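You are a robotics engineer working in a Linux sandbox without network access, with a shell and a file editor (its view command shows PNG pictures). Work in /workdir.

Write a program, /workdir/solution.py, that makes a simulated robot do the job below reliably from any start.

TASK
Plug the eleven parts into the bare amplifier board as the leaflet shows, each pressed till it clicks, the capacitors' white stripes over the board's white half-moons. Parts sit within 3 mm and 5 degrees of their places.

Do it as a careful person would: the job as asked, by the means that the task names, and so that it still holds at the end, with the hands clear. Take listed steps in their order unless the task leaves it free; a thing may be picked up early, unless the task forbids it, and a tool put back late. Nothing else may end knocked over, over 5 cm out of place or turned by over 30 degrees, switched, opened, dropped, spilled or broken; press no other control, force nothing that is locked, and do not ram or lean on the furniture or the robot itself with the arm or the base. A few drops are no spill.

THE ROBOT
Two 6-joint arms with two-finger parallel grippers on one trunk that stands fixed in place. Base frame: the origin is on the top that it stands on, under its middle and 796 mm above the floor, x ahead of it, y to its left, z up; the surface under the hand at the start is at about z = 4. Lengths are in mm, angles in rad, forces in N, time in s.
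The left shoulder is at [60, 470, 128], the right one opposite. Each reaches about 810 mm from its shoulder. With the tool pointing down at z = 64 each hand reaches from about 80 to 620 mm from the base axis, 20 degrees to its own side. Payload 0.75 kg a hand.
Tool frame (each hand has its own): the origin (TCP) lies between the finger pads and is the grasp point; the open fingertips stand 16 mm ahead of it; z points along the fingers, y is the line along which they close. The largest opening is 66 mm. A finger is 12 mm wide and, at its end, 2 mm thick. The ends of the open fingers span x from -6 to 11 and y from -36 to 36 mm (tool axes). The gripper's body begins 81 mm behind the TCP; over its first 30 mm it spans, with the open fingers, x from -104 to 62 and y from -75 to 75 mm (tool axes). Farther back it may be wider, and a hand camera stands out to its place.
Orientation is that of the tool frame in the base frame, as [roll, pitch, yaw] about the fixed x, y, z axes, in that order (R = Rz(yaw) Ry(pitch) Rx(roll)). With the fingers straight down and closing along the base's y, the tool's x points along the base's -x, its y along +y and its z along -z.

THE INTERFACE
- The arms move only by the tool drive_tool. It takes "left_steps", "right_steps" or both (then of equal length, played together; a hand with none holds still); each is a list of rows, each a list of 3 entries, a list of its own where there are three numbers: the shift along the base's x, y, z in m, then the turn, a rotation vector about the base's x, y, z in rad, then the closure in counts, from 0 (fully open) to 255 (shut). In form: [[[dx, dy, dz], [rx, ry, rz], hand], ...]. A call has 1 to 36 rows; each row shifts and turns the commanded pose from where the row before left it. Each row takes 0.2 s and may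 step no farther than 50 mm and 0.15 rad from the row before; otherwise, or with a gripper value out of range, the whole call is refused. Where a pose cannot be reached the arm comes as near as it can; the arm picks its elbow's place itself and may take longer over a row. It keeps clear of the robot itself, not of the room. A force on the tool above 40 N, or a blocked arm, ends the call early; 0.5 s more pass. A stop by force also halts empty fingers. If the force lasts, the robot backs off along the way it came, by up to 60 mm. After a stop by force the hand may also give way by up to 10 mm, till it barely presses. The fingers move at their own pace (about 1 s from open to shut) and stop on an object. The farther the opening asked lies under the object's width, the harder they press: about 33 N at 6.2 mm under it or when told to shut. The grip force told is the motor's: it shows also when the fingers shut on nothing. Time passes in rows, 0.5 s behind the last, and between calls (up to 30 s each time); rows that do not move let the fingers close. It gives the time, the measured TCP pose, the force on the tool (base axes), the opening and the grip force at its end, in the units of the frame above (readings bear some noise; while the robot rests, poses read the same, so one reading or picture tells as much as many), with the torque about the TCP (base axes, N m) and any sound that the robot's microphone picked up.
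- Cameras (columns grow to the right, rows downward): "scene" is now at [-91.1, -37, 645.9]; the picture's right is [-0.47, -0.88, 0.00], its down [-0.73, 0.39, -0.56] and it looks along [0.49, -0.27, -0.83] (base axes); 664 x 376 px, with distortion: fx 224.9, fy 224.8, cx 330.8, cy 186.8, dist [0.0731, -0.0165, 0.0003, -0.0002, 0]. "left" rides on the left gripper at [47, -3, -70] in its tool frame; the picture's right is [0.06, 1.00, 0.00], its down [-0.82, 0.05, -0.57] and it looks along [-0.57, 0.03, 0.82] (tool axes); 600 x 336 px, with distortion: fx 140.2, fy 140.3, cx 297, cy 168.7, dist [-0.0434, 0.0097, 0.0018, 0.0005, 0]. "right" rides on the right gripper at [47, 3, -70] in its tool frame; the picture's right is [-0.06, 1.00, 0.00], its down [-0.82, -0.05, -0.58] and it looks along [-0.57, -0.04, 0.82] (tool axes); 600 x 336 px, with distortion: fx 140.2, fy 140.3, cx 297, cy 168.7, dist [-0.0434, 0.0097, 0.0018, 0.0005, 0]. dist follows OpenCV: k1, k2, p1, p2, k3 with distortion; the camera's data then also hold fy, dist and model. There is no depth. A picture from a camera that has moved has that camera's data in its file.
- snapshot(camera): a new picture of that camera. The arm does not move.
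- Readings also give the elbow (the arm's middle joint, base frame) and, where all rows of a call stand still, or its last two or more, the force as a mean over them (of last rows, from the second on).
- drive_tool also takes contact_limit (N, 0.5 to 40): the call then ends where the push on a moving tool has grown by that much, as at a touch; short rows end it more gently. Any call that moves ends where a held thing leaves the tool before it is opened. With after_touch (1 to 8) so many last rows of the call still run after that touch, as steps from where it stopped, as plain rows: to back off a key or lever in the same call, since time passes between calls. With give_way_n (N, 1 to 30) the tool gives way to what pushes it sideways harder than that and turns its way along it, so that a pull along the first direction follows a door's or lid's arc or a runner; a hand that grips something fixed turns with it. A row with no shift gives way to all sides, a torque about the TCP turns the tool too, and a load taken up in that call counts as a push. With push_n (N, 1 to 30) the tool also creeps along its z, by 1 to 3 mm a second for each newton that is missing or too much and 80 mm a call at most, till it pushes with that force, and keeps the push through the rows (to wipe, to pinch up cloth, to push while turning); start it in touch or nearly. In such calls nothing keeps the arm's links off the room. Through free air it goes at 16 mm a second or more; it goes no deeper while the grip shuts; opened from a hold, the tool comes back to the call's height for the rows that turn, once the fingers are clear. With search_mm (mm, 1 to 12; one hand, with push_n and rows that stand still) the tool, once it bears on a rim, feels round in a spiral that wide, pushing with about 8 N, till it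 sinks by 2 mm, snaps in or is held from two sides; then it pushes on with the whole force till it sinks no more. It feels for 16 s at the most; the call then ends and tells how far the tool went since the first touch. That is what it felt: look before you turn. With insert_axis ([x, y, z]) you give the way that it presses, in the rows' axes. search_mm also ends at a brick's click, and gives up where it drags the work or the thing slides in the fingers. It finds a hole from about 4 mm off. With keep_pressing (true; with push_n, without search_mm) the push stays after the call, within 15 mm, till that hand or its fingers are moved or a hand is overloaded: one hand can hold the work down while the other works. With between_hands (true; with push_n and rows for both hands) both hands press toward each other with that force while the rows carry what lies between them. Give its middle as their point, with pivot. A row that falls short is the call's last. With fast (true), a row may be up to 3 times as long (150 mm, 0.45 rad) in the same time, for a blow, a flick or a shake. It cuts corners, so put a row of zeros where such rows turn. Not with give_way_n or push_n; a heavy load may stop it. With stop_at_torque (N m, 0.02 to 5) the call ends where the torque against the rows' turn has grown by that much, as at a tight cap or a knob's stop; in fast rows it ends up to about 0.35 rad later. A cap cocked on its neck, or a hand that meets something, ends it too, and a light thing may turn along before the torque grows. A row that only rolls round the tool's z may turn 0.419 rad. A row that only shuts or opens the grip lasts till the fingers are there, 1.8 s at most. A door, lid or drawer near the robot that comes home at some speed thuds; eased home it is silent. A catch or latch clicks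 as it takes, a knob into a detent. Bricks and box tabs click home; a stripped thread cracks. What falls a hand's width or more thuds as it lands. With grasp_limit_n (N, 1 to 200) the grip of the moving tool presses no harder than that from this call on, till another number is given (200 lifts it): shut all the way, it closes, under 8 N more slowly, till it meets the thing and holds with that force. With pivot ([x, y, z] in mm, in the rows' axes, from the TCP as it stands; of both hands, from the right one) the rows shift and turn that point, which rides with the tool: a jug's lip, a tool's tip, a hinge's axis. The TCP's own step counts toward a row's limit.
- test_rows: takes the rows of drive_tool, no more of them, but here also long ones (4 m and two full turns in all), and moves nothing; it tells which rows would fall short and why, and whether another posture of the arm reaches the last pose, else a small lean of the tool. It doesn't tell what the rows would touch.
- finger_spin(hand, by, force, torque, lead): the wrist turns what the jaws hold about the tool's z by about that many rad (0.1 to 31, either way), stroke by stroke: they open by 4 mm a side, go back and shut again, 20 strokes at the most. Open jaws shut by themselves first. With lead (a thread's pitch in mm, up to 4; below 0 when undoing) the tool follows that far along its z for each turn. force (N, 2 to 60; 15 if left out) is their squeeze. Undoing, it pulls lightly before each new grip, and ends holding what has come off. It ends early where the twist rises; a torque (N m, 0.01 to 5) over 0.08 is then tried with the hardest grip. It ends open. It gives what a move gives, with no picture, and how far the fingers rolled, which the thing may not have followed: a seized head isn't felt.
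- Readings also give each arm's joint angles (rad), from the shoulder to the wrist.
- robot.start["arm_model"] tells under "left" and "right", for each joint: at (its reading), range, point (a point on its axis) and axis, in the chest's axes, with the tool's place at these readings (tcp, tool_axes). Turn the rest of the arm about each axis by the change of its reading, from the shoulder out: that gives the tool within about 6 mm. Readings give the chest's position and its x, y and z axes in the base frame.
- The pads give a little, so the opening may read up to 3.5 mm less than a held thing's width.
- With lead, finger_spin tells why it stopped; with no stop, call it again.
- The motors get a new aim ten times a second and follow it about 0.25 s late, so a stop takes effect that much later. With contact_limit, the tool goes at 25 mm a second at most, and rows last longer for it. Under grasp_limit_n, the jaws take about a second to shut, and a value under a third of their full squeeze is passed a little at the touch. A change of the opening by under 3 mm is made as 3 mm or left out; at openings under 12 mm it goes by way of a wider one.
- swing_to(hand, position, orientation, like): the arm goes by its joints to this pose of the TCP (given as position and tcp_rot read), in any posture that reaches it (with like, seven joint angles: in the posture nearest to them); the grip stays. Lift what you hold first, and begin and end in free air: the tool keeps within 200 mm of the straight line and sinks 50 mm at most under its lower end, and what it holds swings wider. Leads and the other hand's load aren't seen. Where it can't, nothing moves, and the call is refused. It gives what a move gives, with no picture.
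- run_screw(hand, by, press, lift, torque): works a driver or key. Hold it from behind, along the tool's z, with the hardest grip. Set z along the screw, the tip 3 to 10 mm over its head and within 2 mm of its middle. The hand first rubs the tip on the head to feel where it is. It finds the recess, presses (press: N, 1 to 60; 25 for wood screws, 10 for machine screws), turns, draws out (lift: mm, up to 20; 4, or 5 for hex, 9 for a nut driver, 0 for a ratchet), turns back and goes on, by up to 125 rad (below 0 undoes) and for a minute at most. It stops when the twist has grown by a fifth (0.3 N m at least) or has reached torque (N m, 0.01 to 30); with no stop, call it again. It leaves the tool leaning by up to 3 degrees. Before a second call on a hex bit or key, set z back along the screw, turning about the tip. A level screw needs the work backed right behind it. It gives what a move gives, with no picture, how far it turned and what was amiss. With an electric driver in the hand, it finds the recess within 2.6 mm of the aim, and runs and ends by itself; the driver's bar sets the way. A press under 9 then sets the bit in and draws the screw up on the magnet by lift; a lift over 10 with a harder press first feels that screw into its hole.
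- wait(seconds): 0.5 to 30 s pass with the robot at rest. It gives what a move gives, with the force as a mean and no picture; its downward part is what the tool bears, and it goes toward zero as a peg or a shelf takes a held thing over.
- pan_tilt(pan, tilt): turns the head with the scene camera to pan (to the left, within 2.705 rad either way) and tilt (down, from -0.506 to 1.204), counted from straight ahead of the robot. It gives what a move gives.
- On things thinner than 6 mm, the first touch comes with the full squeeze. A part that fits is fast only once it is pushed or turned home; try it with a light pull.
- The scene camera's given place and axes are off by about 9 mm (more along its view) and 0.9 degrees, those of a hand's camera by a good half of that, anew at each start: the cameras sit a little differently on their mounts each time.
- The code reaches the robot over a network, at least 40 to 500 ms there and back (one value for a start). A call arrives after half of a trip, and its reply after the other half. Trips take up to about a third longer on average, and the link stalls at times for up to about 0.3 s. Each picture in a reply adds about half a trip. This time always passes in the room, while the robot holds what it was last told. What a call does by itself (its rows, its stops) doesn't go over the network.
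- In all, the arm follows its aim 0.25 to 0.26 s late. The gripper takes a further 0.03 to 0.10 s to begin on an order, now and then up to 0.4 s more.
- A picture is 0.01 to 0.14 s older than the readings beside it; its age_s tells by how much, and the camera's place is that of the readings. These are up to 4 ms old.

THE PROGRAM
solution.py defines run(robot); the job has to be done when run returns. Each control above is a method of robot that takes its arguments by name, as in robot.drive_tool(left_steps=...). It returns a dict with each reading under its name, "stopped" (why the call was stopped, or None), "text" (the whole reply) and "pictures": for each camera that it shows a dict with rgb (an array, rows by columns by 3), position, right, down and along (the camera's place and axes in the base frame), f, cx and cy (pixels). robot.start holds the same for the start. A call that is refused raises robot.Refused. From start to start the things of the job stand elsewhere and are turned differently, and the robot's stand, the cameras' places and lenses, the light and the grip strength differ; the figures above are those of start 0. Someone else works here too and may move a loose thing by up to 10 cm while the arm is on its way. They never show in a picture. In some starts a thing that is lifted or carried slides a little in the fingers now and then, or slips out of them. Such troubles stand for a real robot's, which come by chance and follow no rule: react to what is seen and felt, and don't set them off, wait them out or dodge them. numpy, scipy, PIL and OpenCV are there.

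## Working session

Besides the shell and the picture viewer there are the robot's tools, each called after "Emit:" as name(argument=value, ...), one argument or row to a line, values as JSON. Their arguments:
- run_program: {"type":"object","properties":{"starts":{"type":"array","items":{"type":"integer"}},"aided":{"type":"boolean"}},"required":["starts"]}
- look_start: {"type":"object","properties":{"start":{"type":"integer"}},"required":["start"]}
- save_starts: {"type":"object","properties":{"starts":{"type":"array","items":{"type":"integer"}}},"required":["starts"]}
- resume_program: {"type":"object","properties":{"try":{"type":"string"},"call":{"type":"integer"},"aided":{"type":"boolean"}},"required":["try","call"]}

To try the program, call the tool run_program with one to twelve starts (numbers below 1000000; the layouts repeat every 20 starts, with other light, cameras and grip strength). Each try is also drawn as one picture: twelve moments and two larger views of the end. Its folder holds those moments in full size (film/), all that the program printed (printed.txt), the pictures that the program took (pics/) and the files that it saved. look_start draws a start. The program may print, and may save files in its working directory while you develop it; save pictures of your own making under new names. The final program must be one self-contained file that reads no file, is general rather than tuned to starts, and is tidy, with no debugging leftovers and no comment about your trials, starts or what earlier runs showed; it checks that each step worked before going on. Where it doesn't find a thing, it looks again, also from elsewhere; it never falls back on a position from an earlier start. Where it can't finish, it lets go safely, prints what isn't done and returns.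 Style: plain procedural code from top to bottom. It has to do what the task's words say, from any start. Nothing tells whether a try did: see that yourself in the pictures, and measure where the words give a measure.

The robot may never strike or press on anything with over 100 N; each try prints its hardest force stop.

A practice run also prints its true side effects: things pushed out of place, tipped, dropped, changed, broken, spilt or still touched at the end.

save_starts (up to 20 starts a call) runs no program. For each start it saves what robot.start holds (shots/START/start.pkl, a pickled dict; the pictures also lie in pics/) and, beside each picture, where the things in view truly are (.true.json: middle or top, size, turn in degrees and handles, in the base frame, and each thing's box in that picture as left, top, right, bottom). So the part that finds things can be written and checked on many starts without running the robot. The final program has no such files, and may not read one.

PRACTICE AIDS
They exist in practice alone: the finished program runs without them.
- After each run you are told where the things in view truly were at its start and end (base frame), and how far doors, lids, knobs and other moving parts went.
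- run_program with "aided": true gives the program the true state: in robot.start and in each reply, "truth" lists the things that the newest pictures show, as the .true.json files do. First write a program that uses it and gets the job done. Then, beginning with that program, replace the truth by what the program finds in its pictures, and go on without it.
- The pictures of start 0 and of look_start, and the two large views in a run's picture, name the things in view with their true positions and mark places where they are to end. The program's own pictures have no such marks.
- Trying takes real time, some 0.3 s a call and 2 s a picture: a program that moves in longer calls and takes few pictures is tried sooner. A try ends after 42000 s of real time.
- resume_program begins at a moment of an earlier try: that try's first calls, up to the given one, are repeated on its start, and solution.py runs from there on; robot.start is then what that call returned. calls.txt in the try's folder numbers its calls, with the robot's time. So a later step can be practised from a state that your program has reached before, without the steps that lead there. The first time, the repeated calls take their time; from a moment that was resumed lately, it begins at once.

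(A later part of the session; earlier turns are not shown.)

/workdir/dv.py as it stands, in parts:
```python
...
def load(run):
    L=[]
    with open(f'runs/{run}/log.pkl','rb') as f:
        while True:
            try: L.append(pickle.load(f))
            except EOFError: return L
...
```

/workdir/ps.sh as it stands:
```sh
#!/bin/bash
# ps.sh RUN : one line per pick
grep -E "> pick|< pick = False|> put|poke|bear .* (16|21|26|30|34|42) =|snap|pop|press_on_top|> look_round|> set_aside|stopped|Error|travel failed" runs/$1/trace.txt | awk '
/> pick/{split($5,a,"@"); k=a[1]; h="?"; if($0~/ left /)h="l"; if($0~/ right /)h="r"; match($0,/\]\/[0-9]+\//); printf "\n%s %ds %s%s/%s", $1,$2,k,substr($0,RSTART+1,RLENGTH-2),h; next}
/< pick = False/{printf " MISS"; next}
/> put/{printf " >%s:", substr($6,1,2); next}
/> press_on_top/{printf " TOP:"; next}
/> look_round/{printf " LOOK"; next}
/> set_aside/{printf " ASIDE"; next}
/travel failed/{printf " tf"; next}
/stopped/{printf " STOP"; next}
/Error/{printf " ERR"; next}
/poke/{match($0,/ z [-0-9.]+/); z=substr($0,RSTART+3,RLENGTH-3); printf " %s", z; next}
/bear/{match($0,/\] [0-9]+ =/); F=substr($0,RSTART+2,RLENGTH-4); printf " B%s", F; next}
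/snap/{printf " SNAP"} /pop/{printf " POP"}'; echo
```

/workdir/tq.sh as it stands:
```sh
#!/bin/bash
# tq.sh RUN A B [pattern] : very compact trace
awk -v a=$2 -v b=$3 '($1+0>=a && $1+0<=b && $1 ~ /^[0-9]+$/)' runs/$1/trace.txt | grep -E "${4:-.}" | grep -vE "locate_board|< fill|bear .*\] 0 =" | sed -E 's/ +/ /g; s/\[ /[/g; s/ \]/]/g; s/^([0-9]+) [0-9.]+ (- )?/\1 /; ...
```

Emit:
run_program(
  starts=[141,142,143,144,145,146,150,152,153,154,158,159],
)

```text
start 141: the program ran to its end; ended at 779 s after 401 calls; force stops 0; side effects: none; picture: runs/016_start141/film.png
truly, at the start (base frame, mm): bare amplifier board in its holder middle [357.0, -105.0, 16.0], turned -90.0 degrees; yellow transformer middle [387.0, 145.0, 25.0], turned -90.0 degrees; tall black striped capacitor middle [386.0, -257.0, 29.0], turned 87.0 degrees; tall black striped capacitor middle [387.0, 45.0, 29.0], turned -90.0 degrees; upright cooling block middle [382.0, -357.0, 27.0], turned -93.0 degrees; copper choke coil middle [384.0, -307.0, 23.0], turned -93.0 degrees; red film capacitor middle [327.0, 95.0, 23.0], turned -90.0 degrees; short blue striped capacitor middle [295.0, 11.0, 11.0], turned 90.0 degrees; orange speaker relay middle [327.0, 145.0, 22.0], turned -90.0 degrees; orange speaker relay middle [325.0, -279.0, 22.0], turned -93.0 degrees; green terminal block middle [327.0, 45.0, 21.0], turned -90.0 degrees; green terminal block middle [323.0, -330.0, 21.0], turned -93.0 degrees; amplifier leaflet middle [513.0, -37.0, 147.0], turned -90.0 degrees; pink slotted parts stand middle [357.0, 95.0, 10.0], turned -90.0 degrees; red test probe middle [269.0, -64.0, 6.0], turned 87.0 degrees; black test probe middle [233.0, -49.0, 6.0], turned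 91.0 degrees
truly, at the end (base frame, mm): bare amplifier board in its holder middle [357.0, -105.0, 16.0], turned -90.0 degrees; yellow transformer middle [393.0, -47.0, 34.0], turned 90.0 degrees; tall black striped capacitor middle [393.0, -134.0, 38.0], turned -90.0 degrees; tall black striped capacitor middle [393.0, -96.0, 38.0], turned -90.0 degrees; upright cooling block middle [393.0, -171.0, 36.0], turned 90.0 degrees; copper choke coil middle [357.0, -47.0, 32.0], turned -90.0 degrees; red film capacitor middle [357.0, -96.0, 32.0], turned -90.0 degrees; short blue striped capacitor middle [357.0, -152.0, 33.0], turned -90.0 degrees; orange speaker relay middle [321.0, -82.0, 31.0], turned -90.0 degrees; orange speaker relay middle [321.0, -44.0, 31.0], turned -90.0 degrees; green terminal block middle [321.0, -169.0, 30.0], turned 89.0 degrees; green terminal block middle [321.0, -125.0, 30.0], turned -90.0 degrees; black test lead middle [238.0, -358.0, 3.0]; blue test lead middle [265.0, -363.0, 3.0]; soldering iron cord middle [273.0, 403.0, 9.0]; blue rag middle [329.0, 380.0, 15.0], its own corners [[360.0, 442.0, 1.0], [445.0, 324.0, 21.0], [342.0, 355.0, 38.0], [226.0, 486.0, 4.0]], 27% lying open
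truly, parts that move: multimeter range dial turns from -120 (shut) to 80 (open) degrees: 0 at the start, 0 to 0 on the way, 0 at the end
fast 11 779

start 142: the program ran to its end; ended at 1024 s after 453 calls; force stops 0; side effects: none; picture: runs/016_start142/film.png
truly, at the start (base frame, mm): bare amplifier board in its holder middle [357.0, -105.0, 16.0], turned -90.0 degrees; yellow transformer middle [387.0, 145.0, 25.0], turned -90.0 degrees; tall black striped capacitor middle [387.0, -255.0, 29.0], turned 90.0 degrees; tall black striped capacitor middle [282.0, 85.0, 12.0], turned -125.0 degrees; upright cooling block middle [387.0, -355.0, 27.0], turned -90.0 degrees; copper choke coil middle [387.0, -305.0, 23.0], turned -90.0 degrees; red film capacitor middle [327.0, 95.0, 23.0], turned -90.0 degrees; short blue striped capacitor middle [387.0, 95.0, 24.0], turned 90.0 degrees; orange speaker relay middle [327.0, 145.0, 22.0], turned -90.0 degrees; orange speaker relay middle [327.0, -279.0, 22.0], turned -90.0 degrees; green terminal block middle [327.0, 45.0, 21.0], turned -90.0 degrees; green terminal block middle [327.0, -331.0, 21.0], turned -90.0 degrees; pink slotted parts stand middle [357.0, 95.0, 10.0], turned -90.0 degrees; white slotted parts stand middle [357.0, -305.0, 10.0], turned -90.0 degrees; solder spool middle [471.0, -295.0, 26.0], turned -65.0 degrees; amplifier leaflet middle [513.0, -37.0, 147.0], turned -90.0 degrees
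truly, at the end (base frame, mm): bare amplifier board in its holder middle [357.0, -105.0, 16.0], turned -90.0 degrees; yellow transformer middle [393.0, -47.0, 34.0], turned -90.0 degrees; tall black striped capacitor middle [393.0, -96.0, 38.0], turned -90.0 degrees; tall black striped capacitor middle [393.0, -134.0, 38.0], turned -90.0 degrees; upright cooling block middle [393.0, -171.0, 36.0], turned 90.0 degrees; copper choke coil middle [357.0, -47.0, 32.0], turned 90.0 degrees; red film capacitor middle [357.0, -96.0, 32.0], turned -90.0 degrees; short blue striped capacitor middle [357.0, -152.0, 33.0], turned -90.0 degrees; orange speaker relay middle [321.0, -82.0, 31.0], turned -90.0 degrees; orange speaker relay middle [321.0, -43.0, 31.0], turned -90.0 degrees; green terminal block middle [321.0, -169.0, 30.0], turned 90.0 degrees; green terminal block middle [321.0, -125.0, 30.0], turned -90.0 degrees; black test lead middle [238.0, -358.0, 3.0]; blue test lead middle [265.0, -363.0, 3.0]; soldering iron cord middle [273.0, 403.0, 9.0]; blue rag middle [329.0, 380.0, 15.0], its own corners [[360.0, 442.0, 1.0], [444.0, 324.0, 21.0], [342.0, 355.0, 38.0], [225.0, 486.0, 4.0]], 27% lying open
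truly, parts that move: multimeter range dial turns from -120 (shut) to 80 (open) degrees: 0 at the start, 0 to 0 on the way, 0 at the end; desoldering pump plunger slides from 0 (shut) to 85 (open) mm: -0 at the start, -0 to -0 on the way, -0 at the end
fast 11 1023

start 143: the program ran to its end; ended at 963 s after 503 calls; force stops 0; side effects: none; picture: runs/016_start143/film.png
truly, at the start (base frame, mm): bare amplifier board in its holder middle [357.0, -205.0, 16.0], turned -90.0 degrees; yellow transformer middle [387.0, 45.0, 25.0], turned -90.0 degrees; tall black striped capacitor middle [380.0, -350.0, 29.0], turned 89.0 degrees; tall black striped capacitor middle [387.0, -55.0, 29.0], turned -90.0 degrees; upright cooling block middle [379.0, -450.0, 27.0], turned -91.0 degrees; copper choke coil middle [379.0, -400.0, 23.0], turned -91.0 degrees; red film capacitor middle [269.0, 32.0, 13.0], turned -99.0 degrees; short blue striped capacitor middle [239.0, -8.0, 7.0], turned 82.0 degrees; orange speaker relay middle [327.0, 45.0, 22.0], turned -90.0 degrees; orange speaker relay middle [320.0, -373.0, 22.0], turned -91.0 degrees; green terminal block middle [327.0, -55.0, 21.0], turned -90.0 degrees; green terminal block middle [319.0, -425.0, 21.0], turned -91.0 degrees; teal soldering iron middle [419.0, 400.0, 19.0], turned 0.0 degrees; white slotted parts stand middle [349.0, -400.0, 10.0], turned -91.0 degrees; soldering iron rest top [425.0, 400.0, 3.0], turned -90.0 degrees; solder spool middle [471.0, -395.0, 26.0], turned -65.0 degrees
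truly, at the end (base frame, mm): bare amplifier board in its holder middle [357.0, -205.0, 16.0], turned -90.0 degrees; yellow transformer middle [393.0, -147.0, 34.0], turned -90.0 degrees; tall black striped capacitor middle [393.0, -196.0, 38.0], turned -90.0 degrees; tall black striped capacitor middle [393.0, -234.0, 38.0], turned -90.0 degrees; upright cooling block middle [393.0, -271.0, 36.0], turned 90.0 degrees; copper choke coil middle [357.0, -147.0, 32.0], turned -90.0 degrees; red film capacitor middle [357.0, -195.0, 32.0], turned 90.0 degrees; short blue striped capacitor middle [357.0, -252.0, 33.0], turned -90.0 degrees; orange speaker relay middle [321.0, -184.0, 32.0], turned 90.0 degrees; orange speaker relay middle [321.0, -144.0, 31.0], turned -90.0 degrees; green terminal block middle [321.0, -269.0, 30.0], turned -90.0 degrees; green terminal block middle [321.0, -225.0, 30.0], turned -91.0 degrees; soldering iron cord middle [273.0, 303.0, 9.0]; black test lead middle [238.0, -458.0, 3.0]; blue rag middle [329.0, 280.0, 15.0], its own corners [[360.0, 342.0, 1.0], [445.0, 224.0, 21.0], [342.0, 255.0, 38.0], [226.0, 386.0, 4.0]], 27% lying open; blue test lead middle [265.0, -463.0, 3.0]
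truly, parts that move: multimeter range dial turns from -120 (shut) to 80 (open) degrees: 0 at the start, 0 to 0 on the way, 0 at the end
fast 11 963

start 144: the program ran to its end; ended at 1175 s after 603 calls; force stops 0; side effects: none; picture: runs/016_start144/film.png
truly, at the start (base frame, mm): bare amplifier board in its holder middle [357.0, -105.0, 16.0], turned -90.0 degrees; yellow transformer middle [274.0, 27.0, 12.0], turned -105.0 degrees; tall black striped capacitor middle [389.0, -260.0, 29.0], turned 90.0 degrees; tall black striped capacitor middle [387.0, 45.0, 29.0], turned -90.0 degrees; upright cooling block middle [390.0, -360.0, 27.0], turned -90.0 degrees; copper choke coil middle [390.0, -310.0, 23.0], turned -90.0 degrees; red film capacitor middle [332.0, 5.0, 10.0], turned -103.0 degrees; short blue striped capacitor middle [385.0, 11.0, 10.0], turned -101.0 degrees; orange speaker relay middle [327.0, 145.0, 22.0], turned -90.0 degrees; orange speaker relay middle [329.0, -284.0, 22.0], turned -90.0 degrees; green terminal block middle [286.0, 71.0, 10.0], turned 95.0 degrees; green terminal block middle [330.0, -336.0, 21.0], turned -90.0 degrees; amplifier leaflet middle [513.0, -37.0, 147.0], turned -90.0 degrees; pink slotted parts stand middle [357.0, 95.0, 10.0], turned -90.0 degrees; multimeter range dial middle [363.0, -453.0, 42.0], turned to 0.0 degrees (shut -120.0, open 80.0); white slotted parts stand middle [360.0, -310.0, 10.0], turned -90.0 degrees
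truly, at the end (base frame, mm): bare amplifier board in its holder middle [357.0, -105.0, 16.0], turned -90.0 degrees; yellow transformer middle [393.0, -47.0, 34.0], turned -90.0 degrees; tall black striped capacitor middle [393.0, -96.0, 38.0], turned -90.0 degrees; tall black striped capacitor middle [393.0, -134.0, 38.0], turned -90.0 degrees; upright cooling block middle [393.0, -171.0, 36.0], turned 89.0 degrees; copper choke coil middle [357.0, -47.0, 32.0], turned 89.0 degrees; red film capacitor middle [357.0, -96.0, 32.0], turned 90.0 degrees; short blue striped capacitor middle [357.0, -152.0, 33.0], turned -90.0 degrees; orange speaker relay middle [321.0, -82.0, 31.0], turned -90.0 degrees; orange speaker relay middle [321.0, -44.0, 31.0], turned -90.0 degrees; green terminal block middle [321.0, -169.0, 30.0], turned 90.0 degrees; green terminal block middle [321.0, -125.0, 30.0], turned -90.0 degrees; black test lead middle [238.0, -358.0, 3.0]; blue test lead middle [265.0, -363.0, 3.0]; soldering iron cord middle [273.0, 403.0, 9.0]; blue rag middle [329.0, 380.0, 15.0], its own corners [[360.0, 442.0, 1.0], [445.0, 324.0, 21.0], [342.0, 355.0, 38.0], [226.0, 486.0, 4.0]], 27% lying open
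truly, parts that move: multimeter range dial turns from -120 (shut) to 80 (open) degrees: 0 at the start, 0 to 0 on the way, 0 at the end; multimeter needle turns from -3 (shut) to 96 (open) degrees: -0 at the start, -0 to -0 on the way, -0 at the end
fast 11 1175

start 145: the program ran to its end; ended at 1167 s after 515 calls; force stops 0; side effects: none; picture: runs/016_start145/film.png
truly, at the start (base frame, mm): bare amplifier board in its holder middle [357.0, -105.0, 16.0], turned -90.0 degrees; yellow transformer middle [387.0, 145.0, 25.0], turned -90.0 degrees; tall black striped capacitor middle [387.0, -255.0, 29.0], turned 90.0 degrees; tall black striped capacitor middle [245.0, 53.0, 9.0], turned 0.0 degrees; upright cooling block middle [387.0, -355.0, 27.0], turned -90.0 degrees; copper choke coil middle [387.0, -305.0, 23.0], turned -90.0 degrees; red film capacitor middle [327.0, 95.0, 23.0], turned -90.0 degrees; short blue striped capacitor middle [388.0, 11.0, 10.0], turned -97.0 degrees; orange speaker relay middle [327.0, 145.0, 22.0], turned -90.0 degrees; orange speaker relay middle [327.0, -279.0, 22.0], turned -90.0 degrees; green terminal block middle [327.0, 45.0, 21.0], turned -90.0 degrees; green terminal block middle [327.0, -331.0, 21.0], turned -90.0 degrees; pink slotted parts stand middle [357.0, 95.0, 10.0], turned -90.0 degrees; white slotted parts stand middle [357.0, -305.0, 10.0], turned -90.0 degrees; solder spool middle [471.0, -295.0, 26.0], turned -65.0 degrees; amplifier leaflet middle [513.0, -37.0, 147.0], turned -90.0 degrees
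truly, at the end (base frame, mm): bare amplifier board in its holder middle [357.0, -105.0, 16.0], turned -90.0 degrees; yellow transformer middle [393.0, -47.0, 34.0], turned -90.0 degrees; tall black striped capacitor middle [393.0, -96.0, 38.0], turned -90.0 degrees; tall black striped capacitor middle [393.0, -134.0, 38.0], turned -90.0 degrees; upright cooling block middle [393.0, -171.0, 36.0], turned 90.0 degrees; copper choke coil middle [357.0, -47.0, 32.0], turned -91.0 degrees; red film capacitor middle [357.0, -96.0, 32.0], turned 90.0 degrees; short blue striped capacitor middle [357.0, -152.0, 33.0], turned -90.0 degrees; orange speaker relay middle [321.0, -83.0, 31.0], turned -90.0 degrees; orange speaker relay middle [321.0, -44.0, 31.0], turned -90.0 degrees; green terminal block middle [321.0, -169.0, 30.0], turned 90.0 degrees; green terminal block middle [321.0, -125.0, 30.0], turned -90.0 degrees; black test lead middle [238.0, -358.0, 3.0]; blue test lead middle [265.0, -363.0, 3.0]; soldering iron cord middle [273.0, 403.0, 9.0]; blue rag middle [329.0, 380.0, 15.0], its own corners [[360.0, 442.0, 1.0], [445.0, 324.0, 21.0], [342.0, 355.0, 38.0], [226.0, 486.0, 4.0]], 27% lying open
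truly, parts that move: multimeter range dial turns from -120 (shut) to 80 (open) degrees: 0 at the start, 0 to 0 on the way, 0 at the end; multimeter needle turns from -3 (shut) to 96 (open) degrees: -0 at the start, -0 to -0 on the way, -0 at the end; desoldering pump plunger slides from 0 (shut) to 85 (open) mm: -0 at the start, -0 to -0 on the way, -0 at the end
fast 11 1167

start 146: the program ran to its end; ended at 1031 s after 468 calls; force stops 0; side effects: none; picture: runs/016_start146/film.png
truly, at the start (base frame, mm): bare amplifier board in its holder middle [357.0, -105.0, 16.0], turned -90.0 degrees; yellow transformer middle [387.0, 145.0, 25.0], turned -90.0 degrees; tall black striped capacitor middle [387.0, -255.0, 29.0], turned 90.0 degrees; tall black striped capacitor middle [387.0, 45.0, 29.0], turned -90.0 degrees; upright cooling block middle [387.0, -355.0, 27.0], turned -90.0 degrees; copper choke coil middle [387.0, -305.0, 23.0], turned -90.0 degrees; red film capacitor middle [279.0, 67.0, 8.0], turned 179.0 degrees; short blue striped capacitor middle [387.0, 95.0, 24.0], turned 90.0 degrees; orange speaker relay middle [327.0, 145.0, 22.0], turned -90.0 degrees; orange speaker relay middle [327.0, -279.0, 22.0], turned -90.0 degrees; green terminal block middle [327.0, 45.0, 21.0], turned -90.0 degrees; green terminal block middle [327.0, -331.0, 21.0], turned -90.0 degrees; pink slotted parts stand middle [357.0, 95.0, 10.0], turned -90.0 degrees; amplifier leaflet middle [513.0, -37.0, 147.0], turned -90.0 degrees; red test probe middle [269.0, -64.0, 6.0], turned 87.0 degrees; cream power strip middle [409.0, 253.0, 17.0], turned -147.0 degrees
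truly, at the end (base frame, mm): bare amplifier board in its holder middle [357.0, -105.0, 16.0], turned -90.0 degrees; yellow transformer middle [393.0, -47.0, 34.0], turned 90.0 degrees; tall black striped capacitor middle [393.0, -96.0, 38.0], turned -90.0 degrees; tall black striped capacitor middle [393.0, -134.0, 38.0], turned -90.0 degrees; upright cooling block middle [393.0, -171.0, 36.0], turned 90.0 degrees; copper choke coil middle [357.0, -47.0, 32.0], turned 92.0 degrees; red film capacitor middle [357.0, -96.0, 32.0], turned 90.0 degrees; short blue striped capacitor middle [357.0, -152.0, 33.0], turned -90.0 degrees; orange speaker relay middle [321.0, -82.0, 31.0], turned -90.0 degrees; orange speaker relay middle [322.0, -43.0, 31.0], turned -90.0 degrees; green terminal block middle [321.0, -169.0, 30.0], turned 89.0 degrees; green terminal block middle [321.0, -125.0, 30.0], turned -90.0 degrees; black test lead middle [238.0, -358.0, 3.0]; blue test lead middle [265.0, -363.0, 3.0]; soldering iron cord middle [273.0, 403.0, 9.0]; blue rag middle [329.0, 380.0, 15.0], its own corners [[360.0, 442.0, 1.0], [444.0, 324.0, 21.0], [342.0, 355.0, 38.0], [225.0, 486.0, 4.0]], 27% lying open
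truly, parts that move: multimeter range dial turns from -120 (shut) to 80 (open) degrees: 0 at the start, 0 to 0 on the way, 0 at the end; desoldering pump plunger slides from 0 (shut) to 85 (open) mm: -0 at the start, -0 to -0 on the way, -0 at the end
fast 11 1030

start 150: the program ran to its end; ended at 1200 s after 532 calls; force stops 0; side effects: none; picture: runs/016_start150/film.png
truly, at the start (base frame, mm): bare amplifier board in its holder middle [357.0, -105.0, 16.0], turned -90.0 degrees; yellow transformer middle [387.0, 145.0, 25.0], turned -90.0 degrees; tall black striped capacitor middle [387.0, -255.0, 29.0], turned 90.0 degrees; tall black striped capacitor middle [387.0, 45.0, 29.0], turned -90.0 degrees; upright cooling block middle [387.0, -355.0, 27.0], turned -90.0 degrees; copper choke coil middle [387.0, -305.0, 23.0], turned -90.0 degrees; red film capacitor middle [281.0, 89.0, 9.0], turned -113.0 degrees; short blue striped capacitor middle [420.0, 12.0, 11.0], turned -3.0 degrees; orange speaker relay middle [327.0, 145.0, 22.0], turned -90.0 degrees; orange speaker relay middle [327.0, -279.0, 22.0], turned -90.0 degrees; green terminal block middle [327.0, 45.0, 21.0], turned -90.0 degrees; green terminal block middle [327.0, -331.0, 21.0], turned -90.0 degrees; pink slotted parts stand middle [357.0, 95.0, 10.0], turned -90.0 degrees; amplifier leaflet middle [513.0, -37.0, 147.0], turned -90.0 degrees; cream power strip middle [409.0, 253.0, 17.0], turned -147.0 degrees; red test probe middle [269.0, -64.0, 6.0], turned 87.0 degrees
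truly, at the end (base frame, mm): bare amplifier board in its holder middle [359.0, -111.0, 16.0], turned -91.0 degrees; yellow transformer middle [397.0, -54.0, 34.0], turned -91.0 degrees; tall black striped capacitor middle [395.0, -103.0, 38.0], turned -91.0 degrees; tall black striped capacitor middle [394.0, -141.0, 38.0], turned -91.0 degrees; upright cooling block middle [394.0, -178.0, 36.0], turned 88.0 degrees; copper choke coil middle [361.0, -53.0, 32.0], turned 90.0 degrees; red film capacitor middle [359.0, -102.0, 32.0], turned 89.0 degrees; short blue striped capacitor middle [358.0, -158.0, 33.0], turned -91.0 degrees; orange speaker relay middle [324.0, -88.0, 32.0], turned -91.0 degrees; orange speaker relay middle [325.0, -49.0, 31.0], turned -91.0 degrees; green terminal block middle [322.0, -174.0, 30.0], turned 88.0 degrees; green terminal block middle [323.0, -130.0, 30.0], turned -92.0 degrees; black test lead middle [238.0, -358.0, 3.0]; blue test lead middle [265.0, -363.0, 3.0]; soldering iron cord middle [273.0, 403.0, 9.0]; blue rag middle [329.0, 380.0, 15.0], its own corners [[360.0, 442.0, 1.0], [445.0, 324.0, 21.0], [342.0, 355.0, 38.0], [226.0, 486.0, 4.0]], 27% lying open
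truly, parts that move: multimeter range dial turns from -120 (shut) to 80 (open) degrees: 0 at the start, 0 to 0 on the way, 0 at the end; multimeter needle turns from -3 (shut) to 96 (open) degrees: -0 at the start, -0 to -0 on the way, -0 at the end
fast 11 1200

start 152: the program ran to its end; ended at 815 s after 436 calls; force stops 0; side effects: none; picture: runs/016_start152/film.png
truly, at the start (base frame, mm): bare amplifier board in its holder middle [357.0, -105.0, 16.0], turned -90.0 degrees; yellow transformer middle [386.0, 138.0, 25.0], turned -91.0 degrees; tall black striped capacitor middle [387.0, -255.0, 29.0], turned 90.0 degrees; tall black striped capacitor middle [383.0, 38.0, 29.0], turned -91.0 degrees; upright cooling block middle [387.0, -355.0, 27.0], turned -90.0 degrees; copper choke coil middle [387.0, -305.0, 23.0], turned -90.0 degrees; red film capacitor middle [324.0, 90.0, 23.0], turned -91.0 degrees; short blue striped capacitor middle [384.0, 88.0, 24.0], turned 89.0 degrees; orange speaker relay middle [326.0, 140.0, 22.0], turned -91.0 degrees; orange speaker relay middle [327.0, -279.0, 22.0], turned -90.0 degrees; green terminal block middle [323.0, 40.0, 21.0], turned -91.0 degrees; green terminal block middle [327.0, -331.0, 21.0], turned -90.0 degrees; pink slotted parts stand middle [354.0, 89.0, 10.0], turned -91.0 degrees; amplifier leaflet middle [513.0, -37.0, 147.0], turned -90.0 degrees; red test probe middle [269.0, -64.0, 6.0], turned 87.0 degrees; cream power strip middle [409.0, 253.0, 17.0], turned -147.0 degrees
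truly, at the end (base frame, mm): bare amplifier board in its holder middle [357.0, -105.0, 16.0], turned -90.0 degrees; yellow transformer middle [393.0, -48.0, 34.0], turned 91.0 degrees; tall black striped capacitor middle [393.0, -134.0, 38.0], turned -90.0 degrees; tall black striped capacitor middle [393.0, -96.0, 38.0], turned -90.0 degrees; upright cooling block middle [393.0, -172.0, 36.0], turned 89.0 degrees; copper choke coil middle [357.0, -47.0, 32.0], turned 89.0 degrees; red film capacitor middle [357.0, -96.0, 32.0], turned -90.0 degrees; short blue striped capacitor middle [357.0, -153.0, 34.0], turned -90.0 degrees; orange speaker relay middle [321.0, -83.0, 31.0], turned -90.0 degrees; orange speaker relay middle [321.0, -44.0, 31.0], turned -90.0 degrees; green terminal block middle [321.0, -169.0, 30.0], turned 90.0 degrees; green terminal block middle [321.0, -125.0, 30.0], turned -90.0 degrees; black test lead middle [238.0, -358.0, 3.0]; blue test lead middle [265.0, -363.0, 3.0]; soldering iron cord middle [273.0, 403.0, 9.0]; blue rag middle [329.0, 380.0, 15.0], its own corners [[360.0, 442.0, 1.0], [445.0, 324.0, 21.0], [342.0, 355.0, 38.0], [226.0, 486.0, 4.0]], 27% lying open
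truly, parts that move: multimeter range dial turns from -120 (shut) to 80 (open) degrees: 0 at the start, 0 to 0 on the way, 0 at the end; desoldering pump plunger slides from 0 (shut) to 85 (open) mm: -0 at the start, -0 to -0 on the way, -0 at the end
fast 11 815

start 153: the program ran to its end; ended at 948 s after 495 calls; force stops 0; side effects: none; picture: runs/016_start153/film.png
truly, at the start (base frame, mm): bare amplifier board in its holder middle [357.0, -155.0, 16.0], turned -90.0 degrees; yellow transformer middle [387.0, 95.0, 25.0], turned -90.0 degrees; tall black striped capacitor middle [387.0, -305.0, 29.0], turned 90.0 degrees; tall black striped capacitor middle [387.0, -5.0, 29.0], turned -90.0 degrees; upright cooling block middle [387.0, -405.0, 27.0], turned -90.0 degrees; copper choke coil middle [387.0, -355.0, 23.0], turned -90.0 degrees; red film capacitor middle [268.0, 65.0, 6.0], turned 87.0 degrees; short blue striped capacitor middle [277.0, 17.0, 8.0], turned 128.0 degrees; orange speaker relay middle [327.0, 95.0, 22.0], turned -90.0 degrees; orange speaker relay middle [327.0, -329.0, 22.0], turned -90.0 degrees; green terminal block middle [327.0, -5.0, 21.0], turned -90.0 degrees; green terminal block middle [327.0, -381.0, 21.0], turned -90.0 degrees; pink slotted parts stand middle [357.0, 45.0, 10.0], turned -90.0 degrees; black test probe middle [233.0, -99.0, 6.0], turned 91.0 degrees; red test probe middle [269.0, -114.0, 6.0], turned 87.0 degrees; amplifier leaflet middle [513.0, -87.0, 147.0], turned -90.0 degrees
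truly, at the end (base frame, mm): bare amplifier board in its holder middle [357.0, -155.0, 16.0], turned -90.0 degrees; yellow transformer middle [393.0, -97.0, 34.0], turned -90.0 degrees; tall black striped capacitor middle [392.0, -185.0, 38.0], turned -90.0 degrees; tall black striped capacitor middle [393.0, -146.0, 38.0], turned -90.0 degrees; upright cooling block middle [393.0, -221.0, 36.0], turned 90.0 degrees; copper choke coil middle [357.0, -97.0, 32.0], turned -90.0 degrees; red film capacitor middle [357.0, -146.0, 32.0], turned 90.0 degrees; short blue striped capacitor middle [357.0, -202.0, 33.0], turned -90.0 degrees; orange speaker relay middle [321.0, -134.0, 32.0], turned -90.0 degrees; orange speaker relay middle [321.0, -94.0, 31.0], turned -90.0 degrees; green terminal block middle [321.0, -219.0, 30.0], turned -90.0 degrees; green terminal block middle [321.0, -175.0, 30.0], turned -90.0 degrees; soldering iron cord middle [273.0, 353.0, 9.0]; black test lead middle [238.0, -408.0, 3.0]; blue test lead middle [265.0, -413.0, 3.0]; blue rag middle [329.0, 330.0, 15.0], its own corners [[360.0, 392.0, 1.0], [445.0, 274.0, 21.0], [342.0, 305.0, 38.0], [226.0, 436.0, 4.0]], 27% lying open
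truly, parts that move: multimeter range dial turns from -120 (shut) to 80 (open) degrees: 0 at the start, 0 to 0 on the way, 0 at the end; desoldering pump plunger slides from 0 (shut) to 85 (open) mm: -0 at the start, -0 to -0 on the way, -0 at the end
fast 11 948

start 154: the program ran to its end; ended at 1114 s after 482 calls; force stops 1, the hardest at 44 N; side effects: none; picture: runs/016_start154/film.png
truly, at the start (base frame, mm): bare amplifier board in its holder middle [357.0, -105.0, 16.0], turned -90.0 degrees; yellow transformer middle [387.0, 145.0, 25.0], turned -90.0 degrees; tall black striped capacitor middle [387.0, -255.0, 29.0], turned 90.0 degrees; tall black striped capacitor middle [387.0, 45.0, 29.0], turned -90.0 degrees; upright cooling block middle [387.0, -355.0, 27.0], turned -90.0 degrees; copper choke coil middle [387.0, -305.0, 23.0], turned -90.0 degrees; red film capacitor middle [327.0, 95.0, 23.0], turned -90.0 degrees; short blue striped capacitor middle [390.0, 12.0, 11.0], turned 3.0 degrees; orange speaker relay middle [327.0, 145.0, 22.0], turned -90.0 degrees; orange speaker relay middle [327.0, -279.0, 22.0], turned -90.0 degrees; green terminal block middle [327.0, 45.0, 21.0], turned -90.0 degrees; green terminal block middle [327.0, -331.0, 21.0], turned -90.0 degrees; solder spool middle [471.0, -295.0, 26.0], turned -65.0 degrees; pink slotted parts stand middle [357.0, 95.0, 10.0], turned -90.0 degrees; amplifier leaflet middle [513.0, -37.0, 147.0], turned -90.0 degrees; multimeter range dial middle [363.0, -453.0, 42.0], turned to 0.0 degrees (shut -120.0, open 80.0)
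truly, at the end (base frame, mm): bare amplifier board in its holder middle [357.0, -105.0, 16.0], turned -90.0 degrees; yellow transformer middle [393.0, -47.0, 34.0], turned 91.0 degrees; tall black striped capacitor middle [393.0, -96.0, 38.0], turned -90.0 degrees; tall black striped capacitor middle [393.0, -134.0, 38.0], turned -90.0 degrees; upright cooling block middle [393.0, -171.0, 36.0], turned 90.0 degrees; copper choke coil middle [357.0, -47.0, 32.0], turned 90.0 degrees; red film capacitor middle [357.0, -96.0, 32.0], turned -90.0 degrees; short blue striped capacitor middle [357.0, -152.0, 33.0], turned -90.0 degrees; orange speaker relay middle [321.0, -83.0, 31.0], turned -90.0 degrees; orange speaker relay middle [321.0, -44.0, 31.0], turned -90.0 degrees; green terminal block middle [321.0, -169.0, 30.0], turned 89.0 degrees; green terminal block middle [321.0, -125.0, 30.0], turned -90.0 degrees; black test lead middle [238.0, -358.0, 3.0]; blue test lead middle [265.0, -363.0, 3.0]; soldering iron cord middle [273.0, 403.0, 9.0]; blue rag middle [329.0, 380.0, 15.0], its own corners [[360.0, 442.0, 1.0], [445.0, 324.0, 21.0], [342.0, 355.0, 38.0], [226.0, 486.0, 4.0]], 27% lying open
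truly, parts that move: multimeter range dial turns from -120 (shut) to 80 (open) degrees: 0 at the start, 0 to 0 on the way, 0 at the end; desoldering pump plunger slides from 0 (shut) to 85 (open) mm: -0 at the start, -0 to -0 on the way, -0 at the end
fast 11 1113

start 158: the program ran to its end; ended at 1015 s after 493 calls; force stops 0; side effects: none; picture: runs/016_start158/film.png
truly, at the start (base frame, mm): bare amplifier board in its holder middle [361.0, -115.0, 16.0], turned -90.0 degrees; yellow transformer middle [387.0, 145.0, 25.0], turned -90.0 degrees; tall black striped capacitor middle [387.0, -255.0, 29.0], turned 90.0 degrees; tall black striped capacitor middle [239.0, 33.0, 9.0], turned 0.0 degrees; upright cooling block middle [387.0, -355.0, 27.0], turned -90.0 degrees; copper choke coil middle [387.0, -305.0, 23.0], turned -90.0 degrees; red film capacitor middle [327.0, 95.0, 23.0], turned -90.0 degrees; short blue striped capacitor middle [253.0, 102.0, 7.0], turned -16.0 degrees; orange speaker relay middle [327.0, 145.0, 22.0], turned -90.0 degrees; orange speaker relay middle [327.0, -279.0, 22.0], turned -90.0 degrees; green terminal block middle [327.0, 45.0, 21.0], turned -90.0 degrees; green terminal block middle [327.0, -331.0, 21.0], turned -90.0 degrees; amplifier leaflet middle [513.0, -37.0, 147.0], turned -90.0 degrees; solder spool middle [471.0, -295.0, 26.0], turned -65.0 degrees; white slotted parts stand middle [357.0, -305.0, 10.0], turned -90.0 degrees; pink slotted parts stand middle [357.0, 95.0, 10.0], turned -90.0 degrees
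truly, at the end (base frame, mm): bare amplifier board in its holder middle [361.0, -115.0, 16.0], turned -90.0 degrees; yellow transformer middle [396.0, -57.0, 34.0], turned -90.0 degrees; tall black striped capacitor middle [397.0, -106.0, 38.0], turned -90.0 degrees; tall black striped capacitor middle [396.0, -144.0, 38.0], turned -90.0 degrees; upright cooling block middle [397.0, -181.0, 36.0], turned 90.0 degrees; copper choke coil middle [360.0, -57.0, 32.0], turned -90.0 degrees; red film capacitor middle [361.0, -106.0, 32.0], turned -90.0 degrees; short blue striped capacitor middle [361.0, -162.0, 33.0], turned -90.0 degrees; orange speaker relay middle [325.0, -93.0, 31.0], turned -90.0 degrees; orange speaker relay middle [324.0, -53.0, 31.0], turned -90.0 degrees; green terminal block middle [325.0, -179.0, 30.0], turned -90.0 degrees; green terminal block middle [325.0, -135.0, 30.0], turned -90.0 degrees; black test lead middle [238.0, -358.0, 3.0]; blue test lead middle [265.0, -363.0, 3.0]; soldering iron cord middle [273.0, 403.0, 9.0]; blue rag middle [329.0, 380.0, 15.0], its own corners [[360.0, 442.0, 1.0], [444.0, 324.0, 21.0], [342.0, 355.0, 38.0], [225.0, 486.0, 4.0]], 27% lying open
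truly, parts that move: multimeter range dial turns from -120 (shut) to 80 (open) degrees: 0 at the start, 0 to 0 on the way, 0 at the end; desoldering pump plunger slides from 0 (shut) to 85 (open) mm: -0 at the start, -0 to -0 on the way, -0 at the end
fast 11 1014

start 159: the program ran to its end; ended at 1023 s after 483 calls; force stops 0; side effects: none; picture: runs/016_start159/film.png
truly, at the start (base frame, mm): bare amplifier board in its holder middle [357.0, -105.0, 16.0], turned -90.0 degrees; yellow transformer middle [387.0, 145.0, 25.0], turned -90.0 degrees; tall black striped capacitor middle [378.0, -248.0, 29.0], turned 90.0 degrees; tall black striped capacitor middle [387.0, 45.0, 29.0], turned -90.0 degrees; upright cooling block middle [378.0, -348.0, 27.0], turned -90.0 degrees; copper choke coil middle [378.0, -298.0, 23.0], turned -90.0 degrees; red film capacitor middle [327.0, 95.0, 23.0], turned -90.0 degrees; short blue striped capacitor middle [358.0, 5.0, 11.0], turned -10.0 degrees; orange speaker relay middle [327.0, 145.0, 22.0], turned -90.0 degrees; orange speaker relay middle [318.0, -272.0, 22.0], turned -90.0 degrees; green terminal block middle [281.0, 29.0, 6.0], turned -80.0 degrees; green terminal block middle [318.0, -324.0, 21.0], turned -90.0 degrees; pink slotted parts stand middle [357.0, 95.0, 10.0], turned -90.0 degrees; amplifier leaflet middle [513.0, -37.0, 147.0], turned -90.0 degrees; red test probe middle [269.0, -64.0, 6.0], turned 87.0 degrees; white slotted parts stand middle [348.0, -298.0, 10.0], turned -90.0 degrees
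truly, at the end (base frame, mm): bare amplifier board in its holder middle [357.0, -105.0, 16.0], turned -90.0 degrees; yellow transformer middle [393.0, -47.0, 34.0], turned -90.0 degrees; tall black striped capacitor middle [393.0, -96.0, 38.0], turned -90.0 degrees; tall black striped capacitor middle [393.0, -134.0, 38.0], turned -90.0 degrees; upright cooling block middle [393.0, -171.0, 36.0], turned 90.0 degrees; copper choke coil middle [357.0, -47.0, 32.0], turned -93.0 degrees; red film capacitor middle [357.0, -96.0, 32.0], turned -90.0 degrees; short blue striped capacitor middle [357.0, -153.0, 34.0], turned -90.0 degrees; orange speaker relay middle [321.0, -82.0, 32.0], turned -90.0 degrees; orange speaker relay middle [321.0, -44.0, 31.0], turned -90.0 degrees; green terminal block middle [321.0, -169.0, 30.0], turned 90.0 degrees; green terminal block middle [321.0, -125.0, 30.0], turned -90.0 degrees; black test lead middle [238.0, -358.0, 3.0]; blue test lead middle [265.0, -363.0, 3.0]; soldering iron cord middle [273.0, 403.0, 9.0]; blue rag middle [329.0, 380.0, 15.0], its own corners [[360.0, 442.0, 1.0], [445.0, 324.0, 21.0], [342.0, 355.0, 38.0], [226.0, 486.0, 4.0]], 27% lying open
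truly, parts that move: multimeter range dial turns from -120 (shut) to 80 (open) degrees: 0 at the start, 0 to 0 on the way, 0 at the end
fast 11 1022
```

```bash
cd /workdir; ls runs/016_start152 | head -20; for s in 152 159 154; do echo == $s; ./ps.sh 016_start$s; done
```

```text
calls.txt
film
film.png
log.pkl
pics
printed.txt
solution.py
states.pkl
trace.txt
== 152

73 124s termi/0/r >bo: 5.8 1.1 SNAP B16
96 193s termi/0/r >bo: 5.2 4.6 B16 SNAP B21
120 237s relay/0/r >bo: 6.4 4.0 B16 B16 SNAP B21
145 277s relay/0/l >bo: 5.2 4.2 SNAP
173 330s film/0/r >bo: 5.8 3.2 SNAP B16
197 375s choke/0/r >bo: 6.7 0.6 B16 B21 TOP: B16 SNAP B21
233 439s blue/0/l >sl: 5.9 0.1
257 480s blue/0/r >bo: 5.3 4.9 B16 B21 B21 B26 TOP: B16 B21 B26 SNAP B26
305 561s coole/0/r >bo: 6.0 1.3 SNAP B16
327 601s trans/0/l >bo: 6.0 1.3 B16 SNAP B21
351 655s tall/0/r >bo: 4.9 5.1 3.7 B16 B21 B21 B26 TOP: B16 SNAP B21
404 751s tall/0/r >bo: 5.2 4.9 B16 SNAP B21
== 159

78 188s termi/0/r >bo: 5.7 1.4 B16 SNAP B21
103 238s termi/92/r >sl: 4.1 0.2
127 285s termi/0/r >bo: 6.3 0.9 B16 SNAP B21
150 328s relay/0/r >bo: 8.6 8.4 5.1 B16 B21 SNAP B21
182 388s relay/0/l >bo: 8.0 4.9 B16 SNAP B21
211 447s film/0/r >bo: 4.3 6.5 4.7 B16 SNAP B21
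243 513s choke/0/r >bo: 5.9 1.2 B16 B21 B21 TOP: B16 SNAP B21
286 598s blue/90/r >gr:
315 681s blue/90/r >sl: 6.0 2.9
340 730s blue/0/r >bo: 6.1 5.3 B16 B21 TOP: SNAP B16
383 811s coole/0/r >bo: 7.1 1.5 B16 SNAP B21
406 858s trans/0/l >bo: 6.1 0.8 B16 SNAP B21
431 914s tall/0/r >bo: 5.5 3.7 B16 B16 SNAP B21
457 972s tall/0/r >bo: 4.5 3.1 SNAP B16
== 154

73 153s termi/0/r >bo: 5.6 1.5 SNAP B16
96 230s termi/0/r >bo: 4.9 1.5 B16 SNAP B21
119 282s relay/0/r >bo: 6.0 4.7 B16 SNAP B21
144 332s relay/0/l >bo: 5.4 4.2 SNAP
172 394s film/0/r >bo: 5.9 4.4 B16 B21 SNAP B26
198 452s choke/0/r >bo: 6.4 1.2 SNAP B16
227 520s blue/91/l >gr:
253 600s blue/90/r >sl: 4.8 4.9 5.9 2.2
280 663s blue/0/r >bo: 6.1 5.5 5.4 5.5 5.1 5.2 5.1 5.0 >bo: 6.0 5.1 B16 B21 B21 B21 B26 TOP: B16 SNAP B21
348 807s coole/0/r >bo: 6.1 1.6 B16 B21 SNAP B26
372 859s trans/0/l >bo: 5.9 0.2 B16 SNAP B21
397 922s tall/0/r >bo: 8.0 6.7 5.9 6.3 5.4 B16 B16 B21 TOP: SNAP B16 B21 B26 B30 STOP B34
456 1058s tall/0/r >bo: 4.8 4.3 SNAP B16
```

View /workdir/runs/016_start159/film.png

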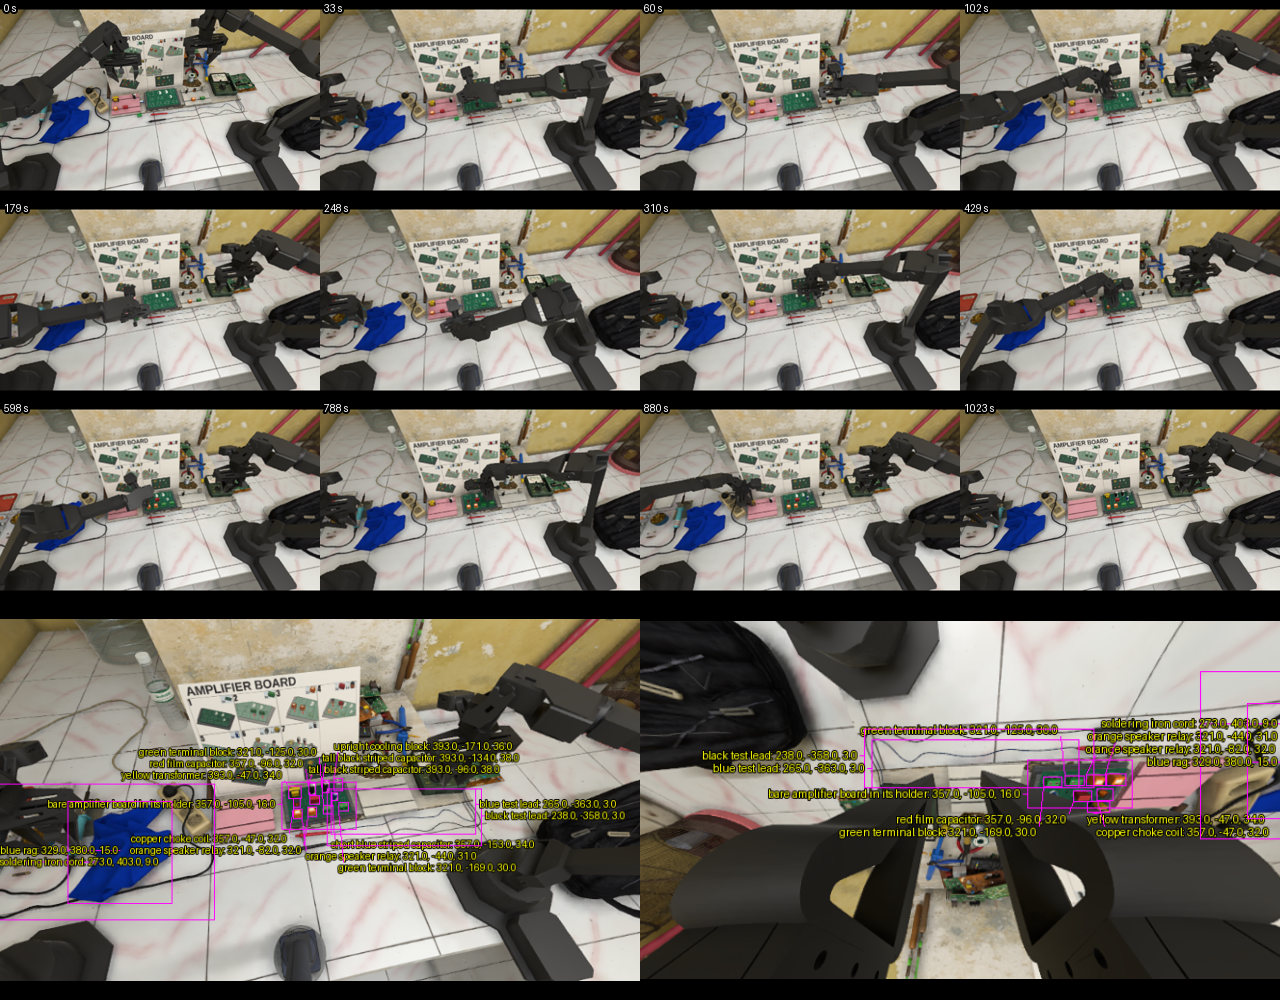

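```bash
cd /workdir && cat > u23.py <<'EOF'
import pickle,glob,numpy as np
for d in sorted(glob.glob('runs/01[45]_start*')):
    last={}
    with open(d+'/log.pkl','rb') as f:
        while True:
            try: n,k,o=pickle.load(f)
            except Exception: break
            tr=o.get('truth')
            if tr:
                T=tr if isinstance(tr,list) else tr['things']
                for t in T:
                    if any(w in t['name'] for w in ('capacitor','choke','relay','terminal','cooling','transformer','bare amp')):
                        c=np.array(t['centre']); last.setdefault(t['name'],[]).append((c,t['yaw'],t['tilt']))
    b=last['bare amplifier board in its holder'][-1][0]
    out=[]
    for name,v in last.items():
        if 'bare' in name: continue
        c,yaw,tilt=v[-1]
        if 'blue' in name or (tilt and tilt>0 and abs(c[1]-b[1])<90): out.append('%s %s t%s'%(name.split()[1],(c-b).round(1),tilt))
    print(d[5:],'; '.join(out))
EOF
python u23.py; ./tq.sh 016_start152 276 305; ./tq.sh 016_start159 358 383
```

```text
014_start100 blue [  0. -46.  17.] t0
014_start103 cooling [-173.  -84.   -5.] t90; blue [  0. -47.  17.] t1
014_start104 blue [  0. -47.  17.] t1
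014_start105 black [ 36. -29.  22.] t1; film [ 0.  9. 16.] t1; blue [  0. -47.  17.] t0
014_start109 blue [  0. -47.  17.] t1
014_start110 film [ 0.  9. 16.] t1; blue [ 63. 109.  -5.] t90
014_start111 blue [ -2. -46.  17.] t0; speaker [-34.  63.  15.] t1
014_start114 blue [ 33. 117.  -5.] t90
014_start115 blue [  0. -47.  17.] t2
014_start116 black [ 35. -29.  22.] t3; blue [ -1. -47.  17.] t1
014_start118 black [ 36. -28.  22.] t1; film [ 0.  9. 16.] t1; blue [  0. -47.  17.] t0; speaker [-36.  61.  15.] t1
014_start119 black [ 36. -30.  22.] t5; blue [  0. -47.  18.] t4
015_start120 black [ 36. -29.  22.] t1; film [ 0. 10. 16.] t1; blue [  0. -47.  17.] t1; speaker [-36.  61.  16.] t1
015_start123 black [36.  9. 22.] t3; blue [  0. -47.  17.] t2
015_start124 cooling [ 68. -66.   9.] t157; blue [  0. -47.  17.] t1
015_start127 black [ 36. -29.  22.] t2; blue [  0. -46.  17.] t0
015_start128 blue [  0. -46.  17.] t0
015_start129 film [ 0.  9. 16.] t1; blue [  0. -47.  17.] t0; speaker [-36.  61.  15.] t1
015_start130 black [ 35. -29.  22.] t1; blue [ -1. -47.  18.] t6
015_start131 black [ 35. -30.  22.] t2; blue [ -2. -46.  17.] t0
015_start134 blue [  0. -47.  17.] t1
015_start135 blue [ -1. -46.  17.] t0
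015_start136 black [ 36. -29.  22.] t1; blue [  0. -47.  17.] t2; speaker [-36.  61.  15.] t1
015_start137 black [ 36. -30.  22.] t5; blue [  0. -47.  17.] t2
277 B 10 [0 -0.2 -1.5] F13 yaw -88.9 Mz -0.08
277 poke [-0.04 0.66 0] z 4.9 F13
278 B 14 [-0.1 -0.1 -0.4] F18 yaw -88.8 Mz -0.02
279 B 15 5.71 [0.1 -0.6 -1.7] F18 yaw -83.4 Mz -0.01
280 B 15 -11.43 [-0.3 -0.7 -1.3] F18 yaw -93.9 Mz 0.08
281 B 15 5.71 [0.1 -0.2 -0.4] F16 yaw -89.0 Mz -0.07
281 anchored right 15 
281 work_in 0.00 
282 B 16 [0 -0.1 -0.1] F20 yaw -89.2 Mz -0.10
283 B 21 [0 -0.5 -0.8] F23 yaw -89.2 Mz -0.02
284 B 21 [0 -0.1 -0.3] F23 yaw -89.2 Mz -0.08
285 B 26 [0.2 -0.9 -2.4] F23 yaw -89.3 Mz -0.01
286 B 10 5.71 [0.2 0.1 -0.5] F11 yaw -84.7 Mz -0.15
287 B 10 -11.43 [-0.5 -0.5 0] F17 yaw -94.2 Mz 0.22
288 B 10 5.71 [0.2 0.2 -0.1] F15 yaw -89.6 Mz -0.20
288 anchored right 10 
290 open 18.70 op 18.6
291 < put 
291 > press_on_top blue @T[355.9 -148.2 25]/0/0
292 open 5.00 op 5.1
295 tb 12 [0.1 0.2 0] [0 0 -0.1]
297 miss [-0.2 -0.5 0.9]
299 B 8 [-0.3 -0.6 -1.1] F14 yaw -89.7 Mz -0.02
300 B 8 [0.1 0 0] F11 yaw -89.7 Mz -0.03
301 B 16 [-0.1 -0.1 0] F21 yaw -89.6 Mz -0.02
302 B 21 [-0.2 -0.3 -0.3] F25 yaw -89.6 Mz -0.05
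303 B 26 [-0.3 1.5 -1.1] F27 yaw -89.5 Mz -0.03
304 !! right snap None 
304 B 26 [0.2 0.2 -0.2] F28 yaw -89.5 Mz 0.00
305 < press_on_top 
305 > fill 7
305 plan coole@T[387.8 -351.4 15.6]/0/0 7 = plan(1.06 right w17) 
305 > pick coole@T[387.8 -351.4 15.6]/0/0 right T[3.4 0 22]/180/180 17.00
358 B 10 [-0.2 -0.1 -1.8] F10 yaw -94.3 Mz 0.01
358 poke [0.36 -0.41 0] z 5.3 F10
359 B 14 [0.1 -0.3 -1.7] F16 yaw -93.9 Mz 0.08
360 B 14 [0 -0.1 -0.2] F15 yaw -93.7 Mz 0.01
361 B 15 5.71 [0 0 -0.2] F16 yaw -88.6 Mz -0.15
362 B 15 -11.43 [-0.3 -0.8 -1.6] F17 yaw -99.2 Mz 0.07
363 B 15 5.71 [0.1 -0.1 -0.2] F17 yaw -94.6 Mz -0.12
363 anchored right 15 
363 work_in 0.00 
364 B 16 [0 0 -0.1] F20 yaw -94.8 Mz -0.14
365 B 21 [-0.1 -1 -4] F16 yaw -95.1 Mz -0.04
366 B 10 5.71 [0.3 -0.8 -2.6] F11 yaw -90.4 Mz -0.17
367 B 10 -11.43 [-0.7 -0.5 -0.6] F12 yaw -100.9 Mz 0.08
368 B 10 5.71 [0.2 -0.1 -0.1] F14 yaw -96.3 Mz -0.12
368 anchored right 10 
370 open 18.70 op 18.5
371 < put 
371 > press_on_top blue @T[348.4 -153 25.5]/0/0
372 open 5.00 op 5.2
375 tb 12 [0 -0.1 0.2] [0 0 0]
377 miss [0 0.5 0]
381 B 8 [-0.4 0.5 -0.2] F12 yaw -90.3 Mz -0.03
382 !! right snap None 
382 B 16 [0.1 -0.6 -0.9] F19 yaw -90.2 Mz -0.02
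383 < press_on_top 
383 > fill 7
383 plan coole@T[368.9 -351.3 15.9]/0/-1 7 = plan(1.06 right w17) 
383 > pick coole@T[368.9 -351.3 15.9]/0/-1 right T[3.4 0 22]/180/180 17.00
```

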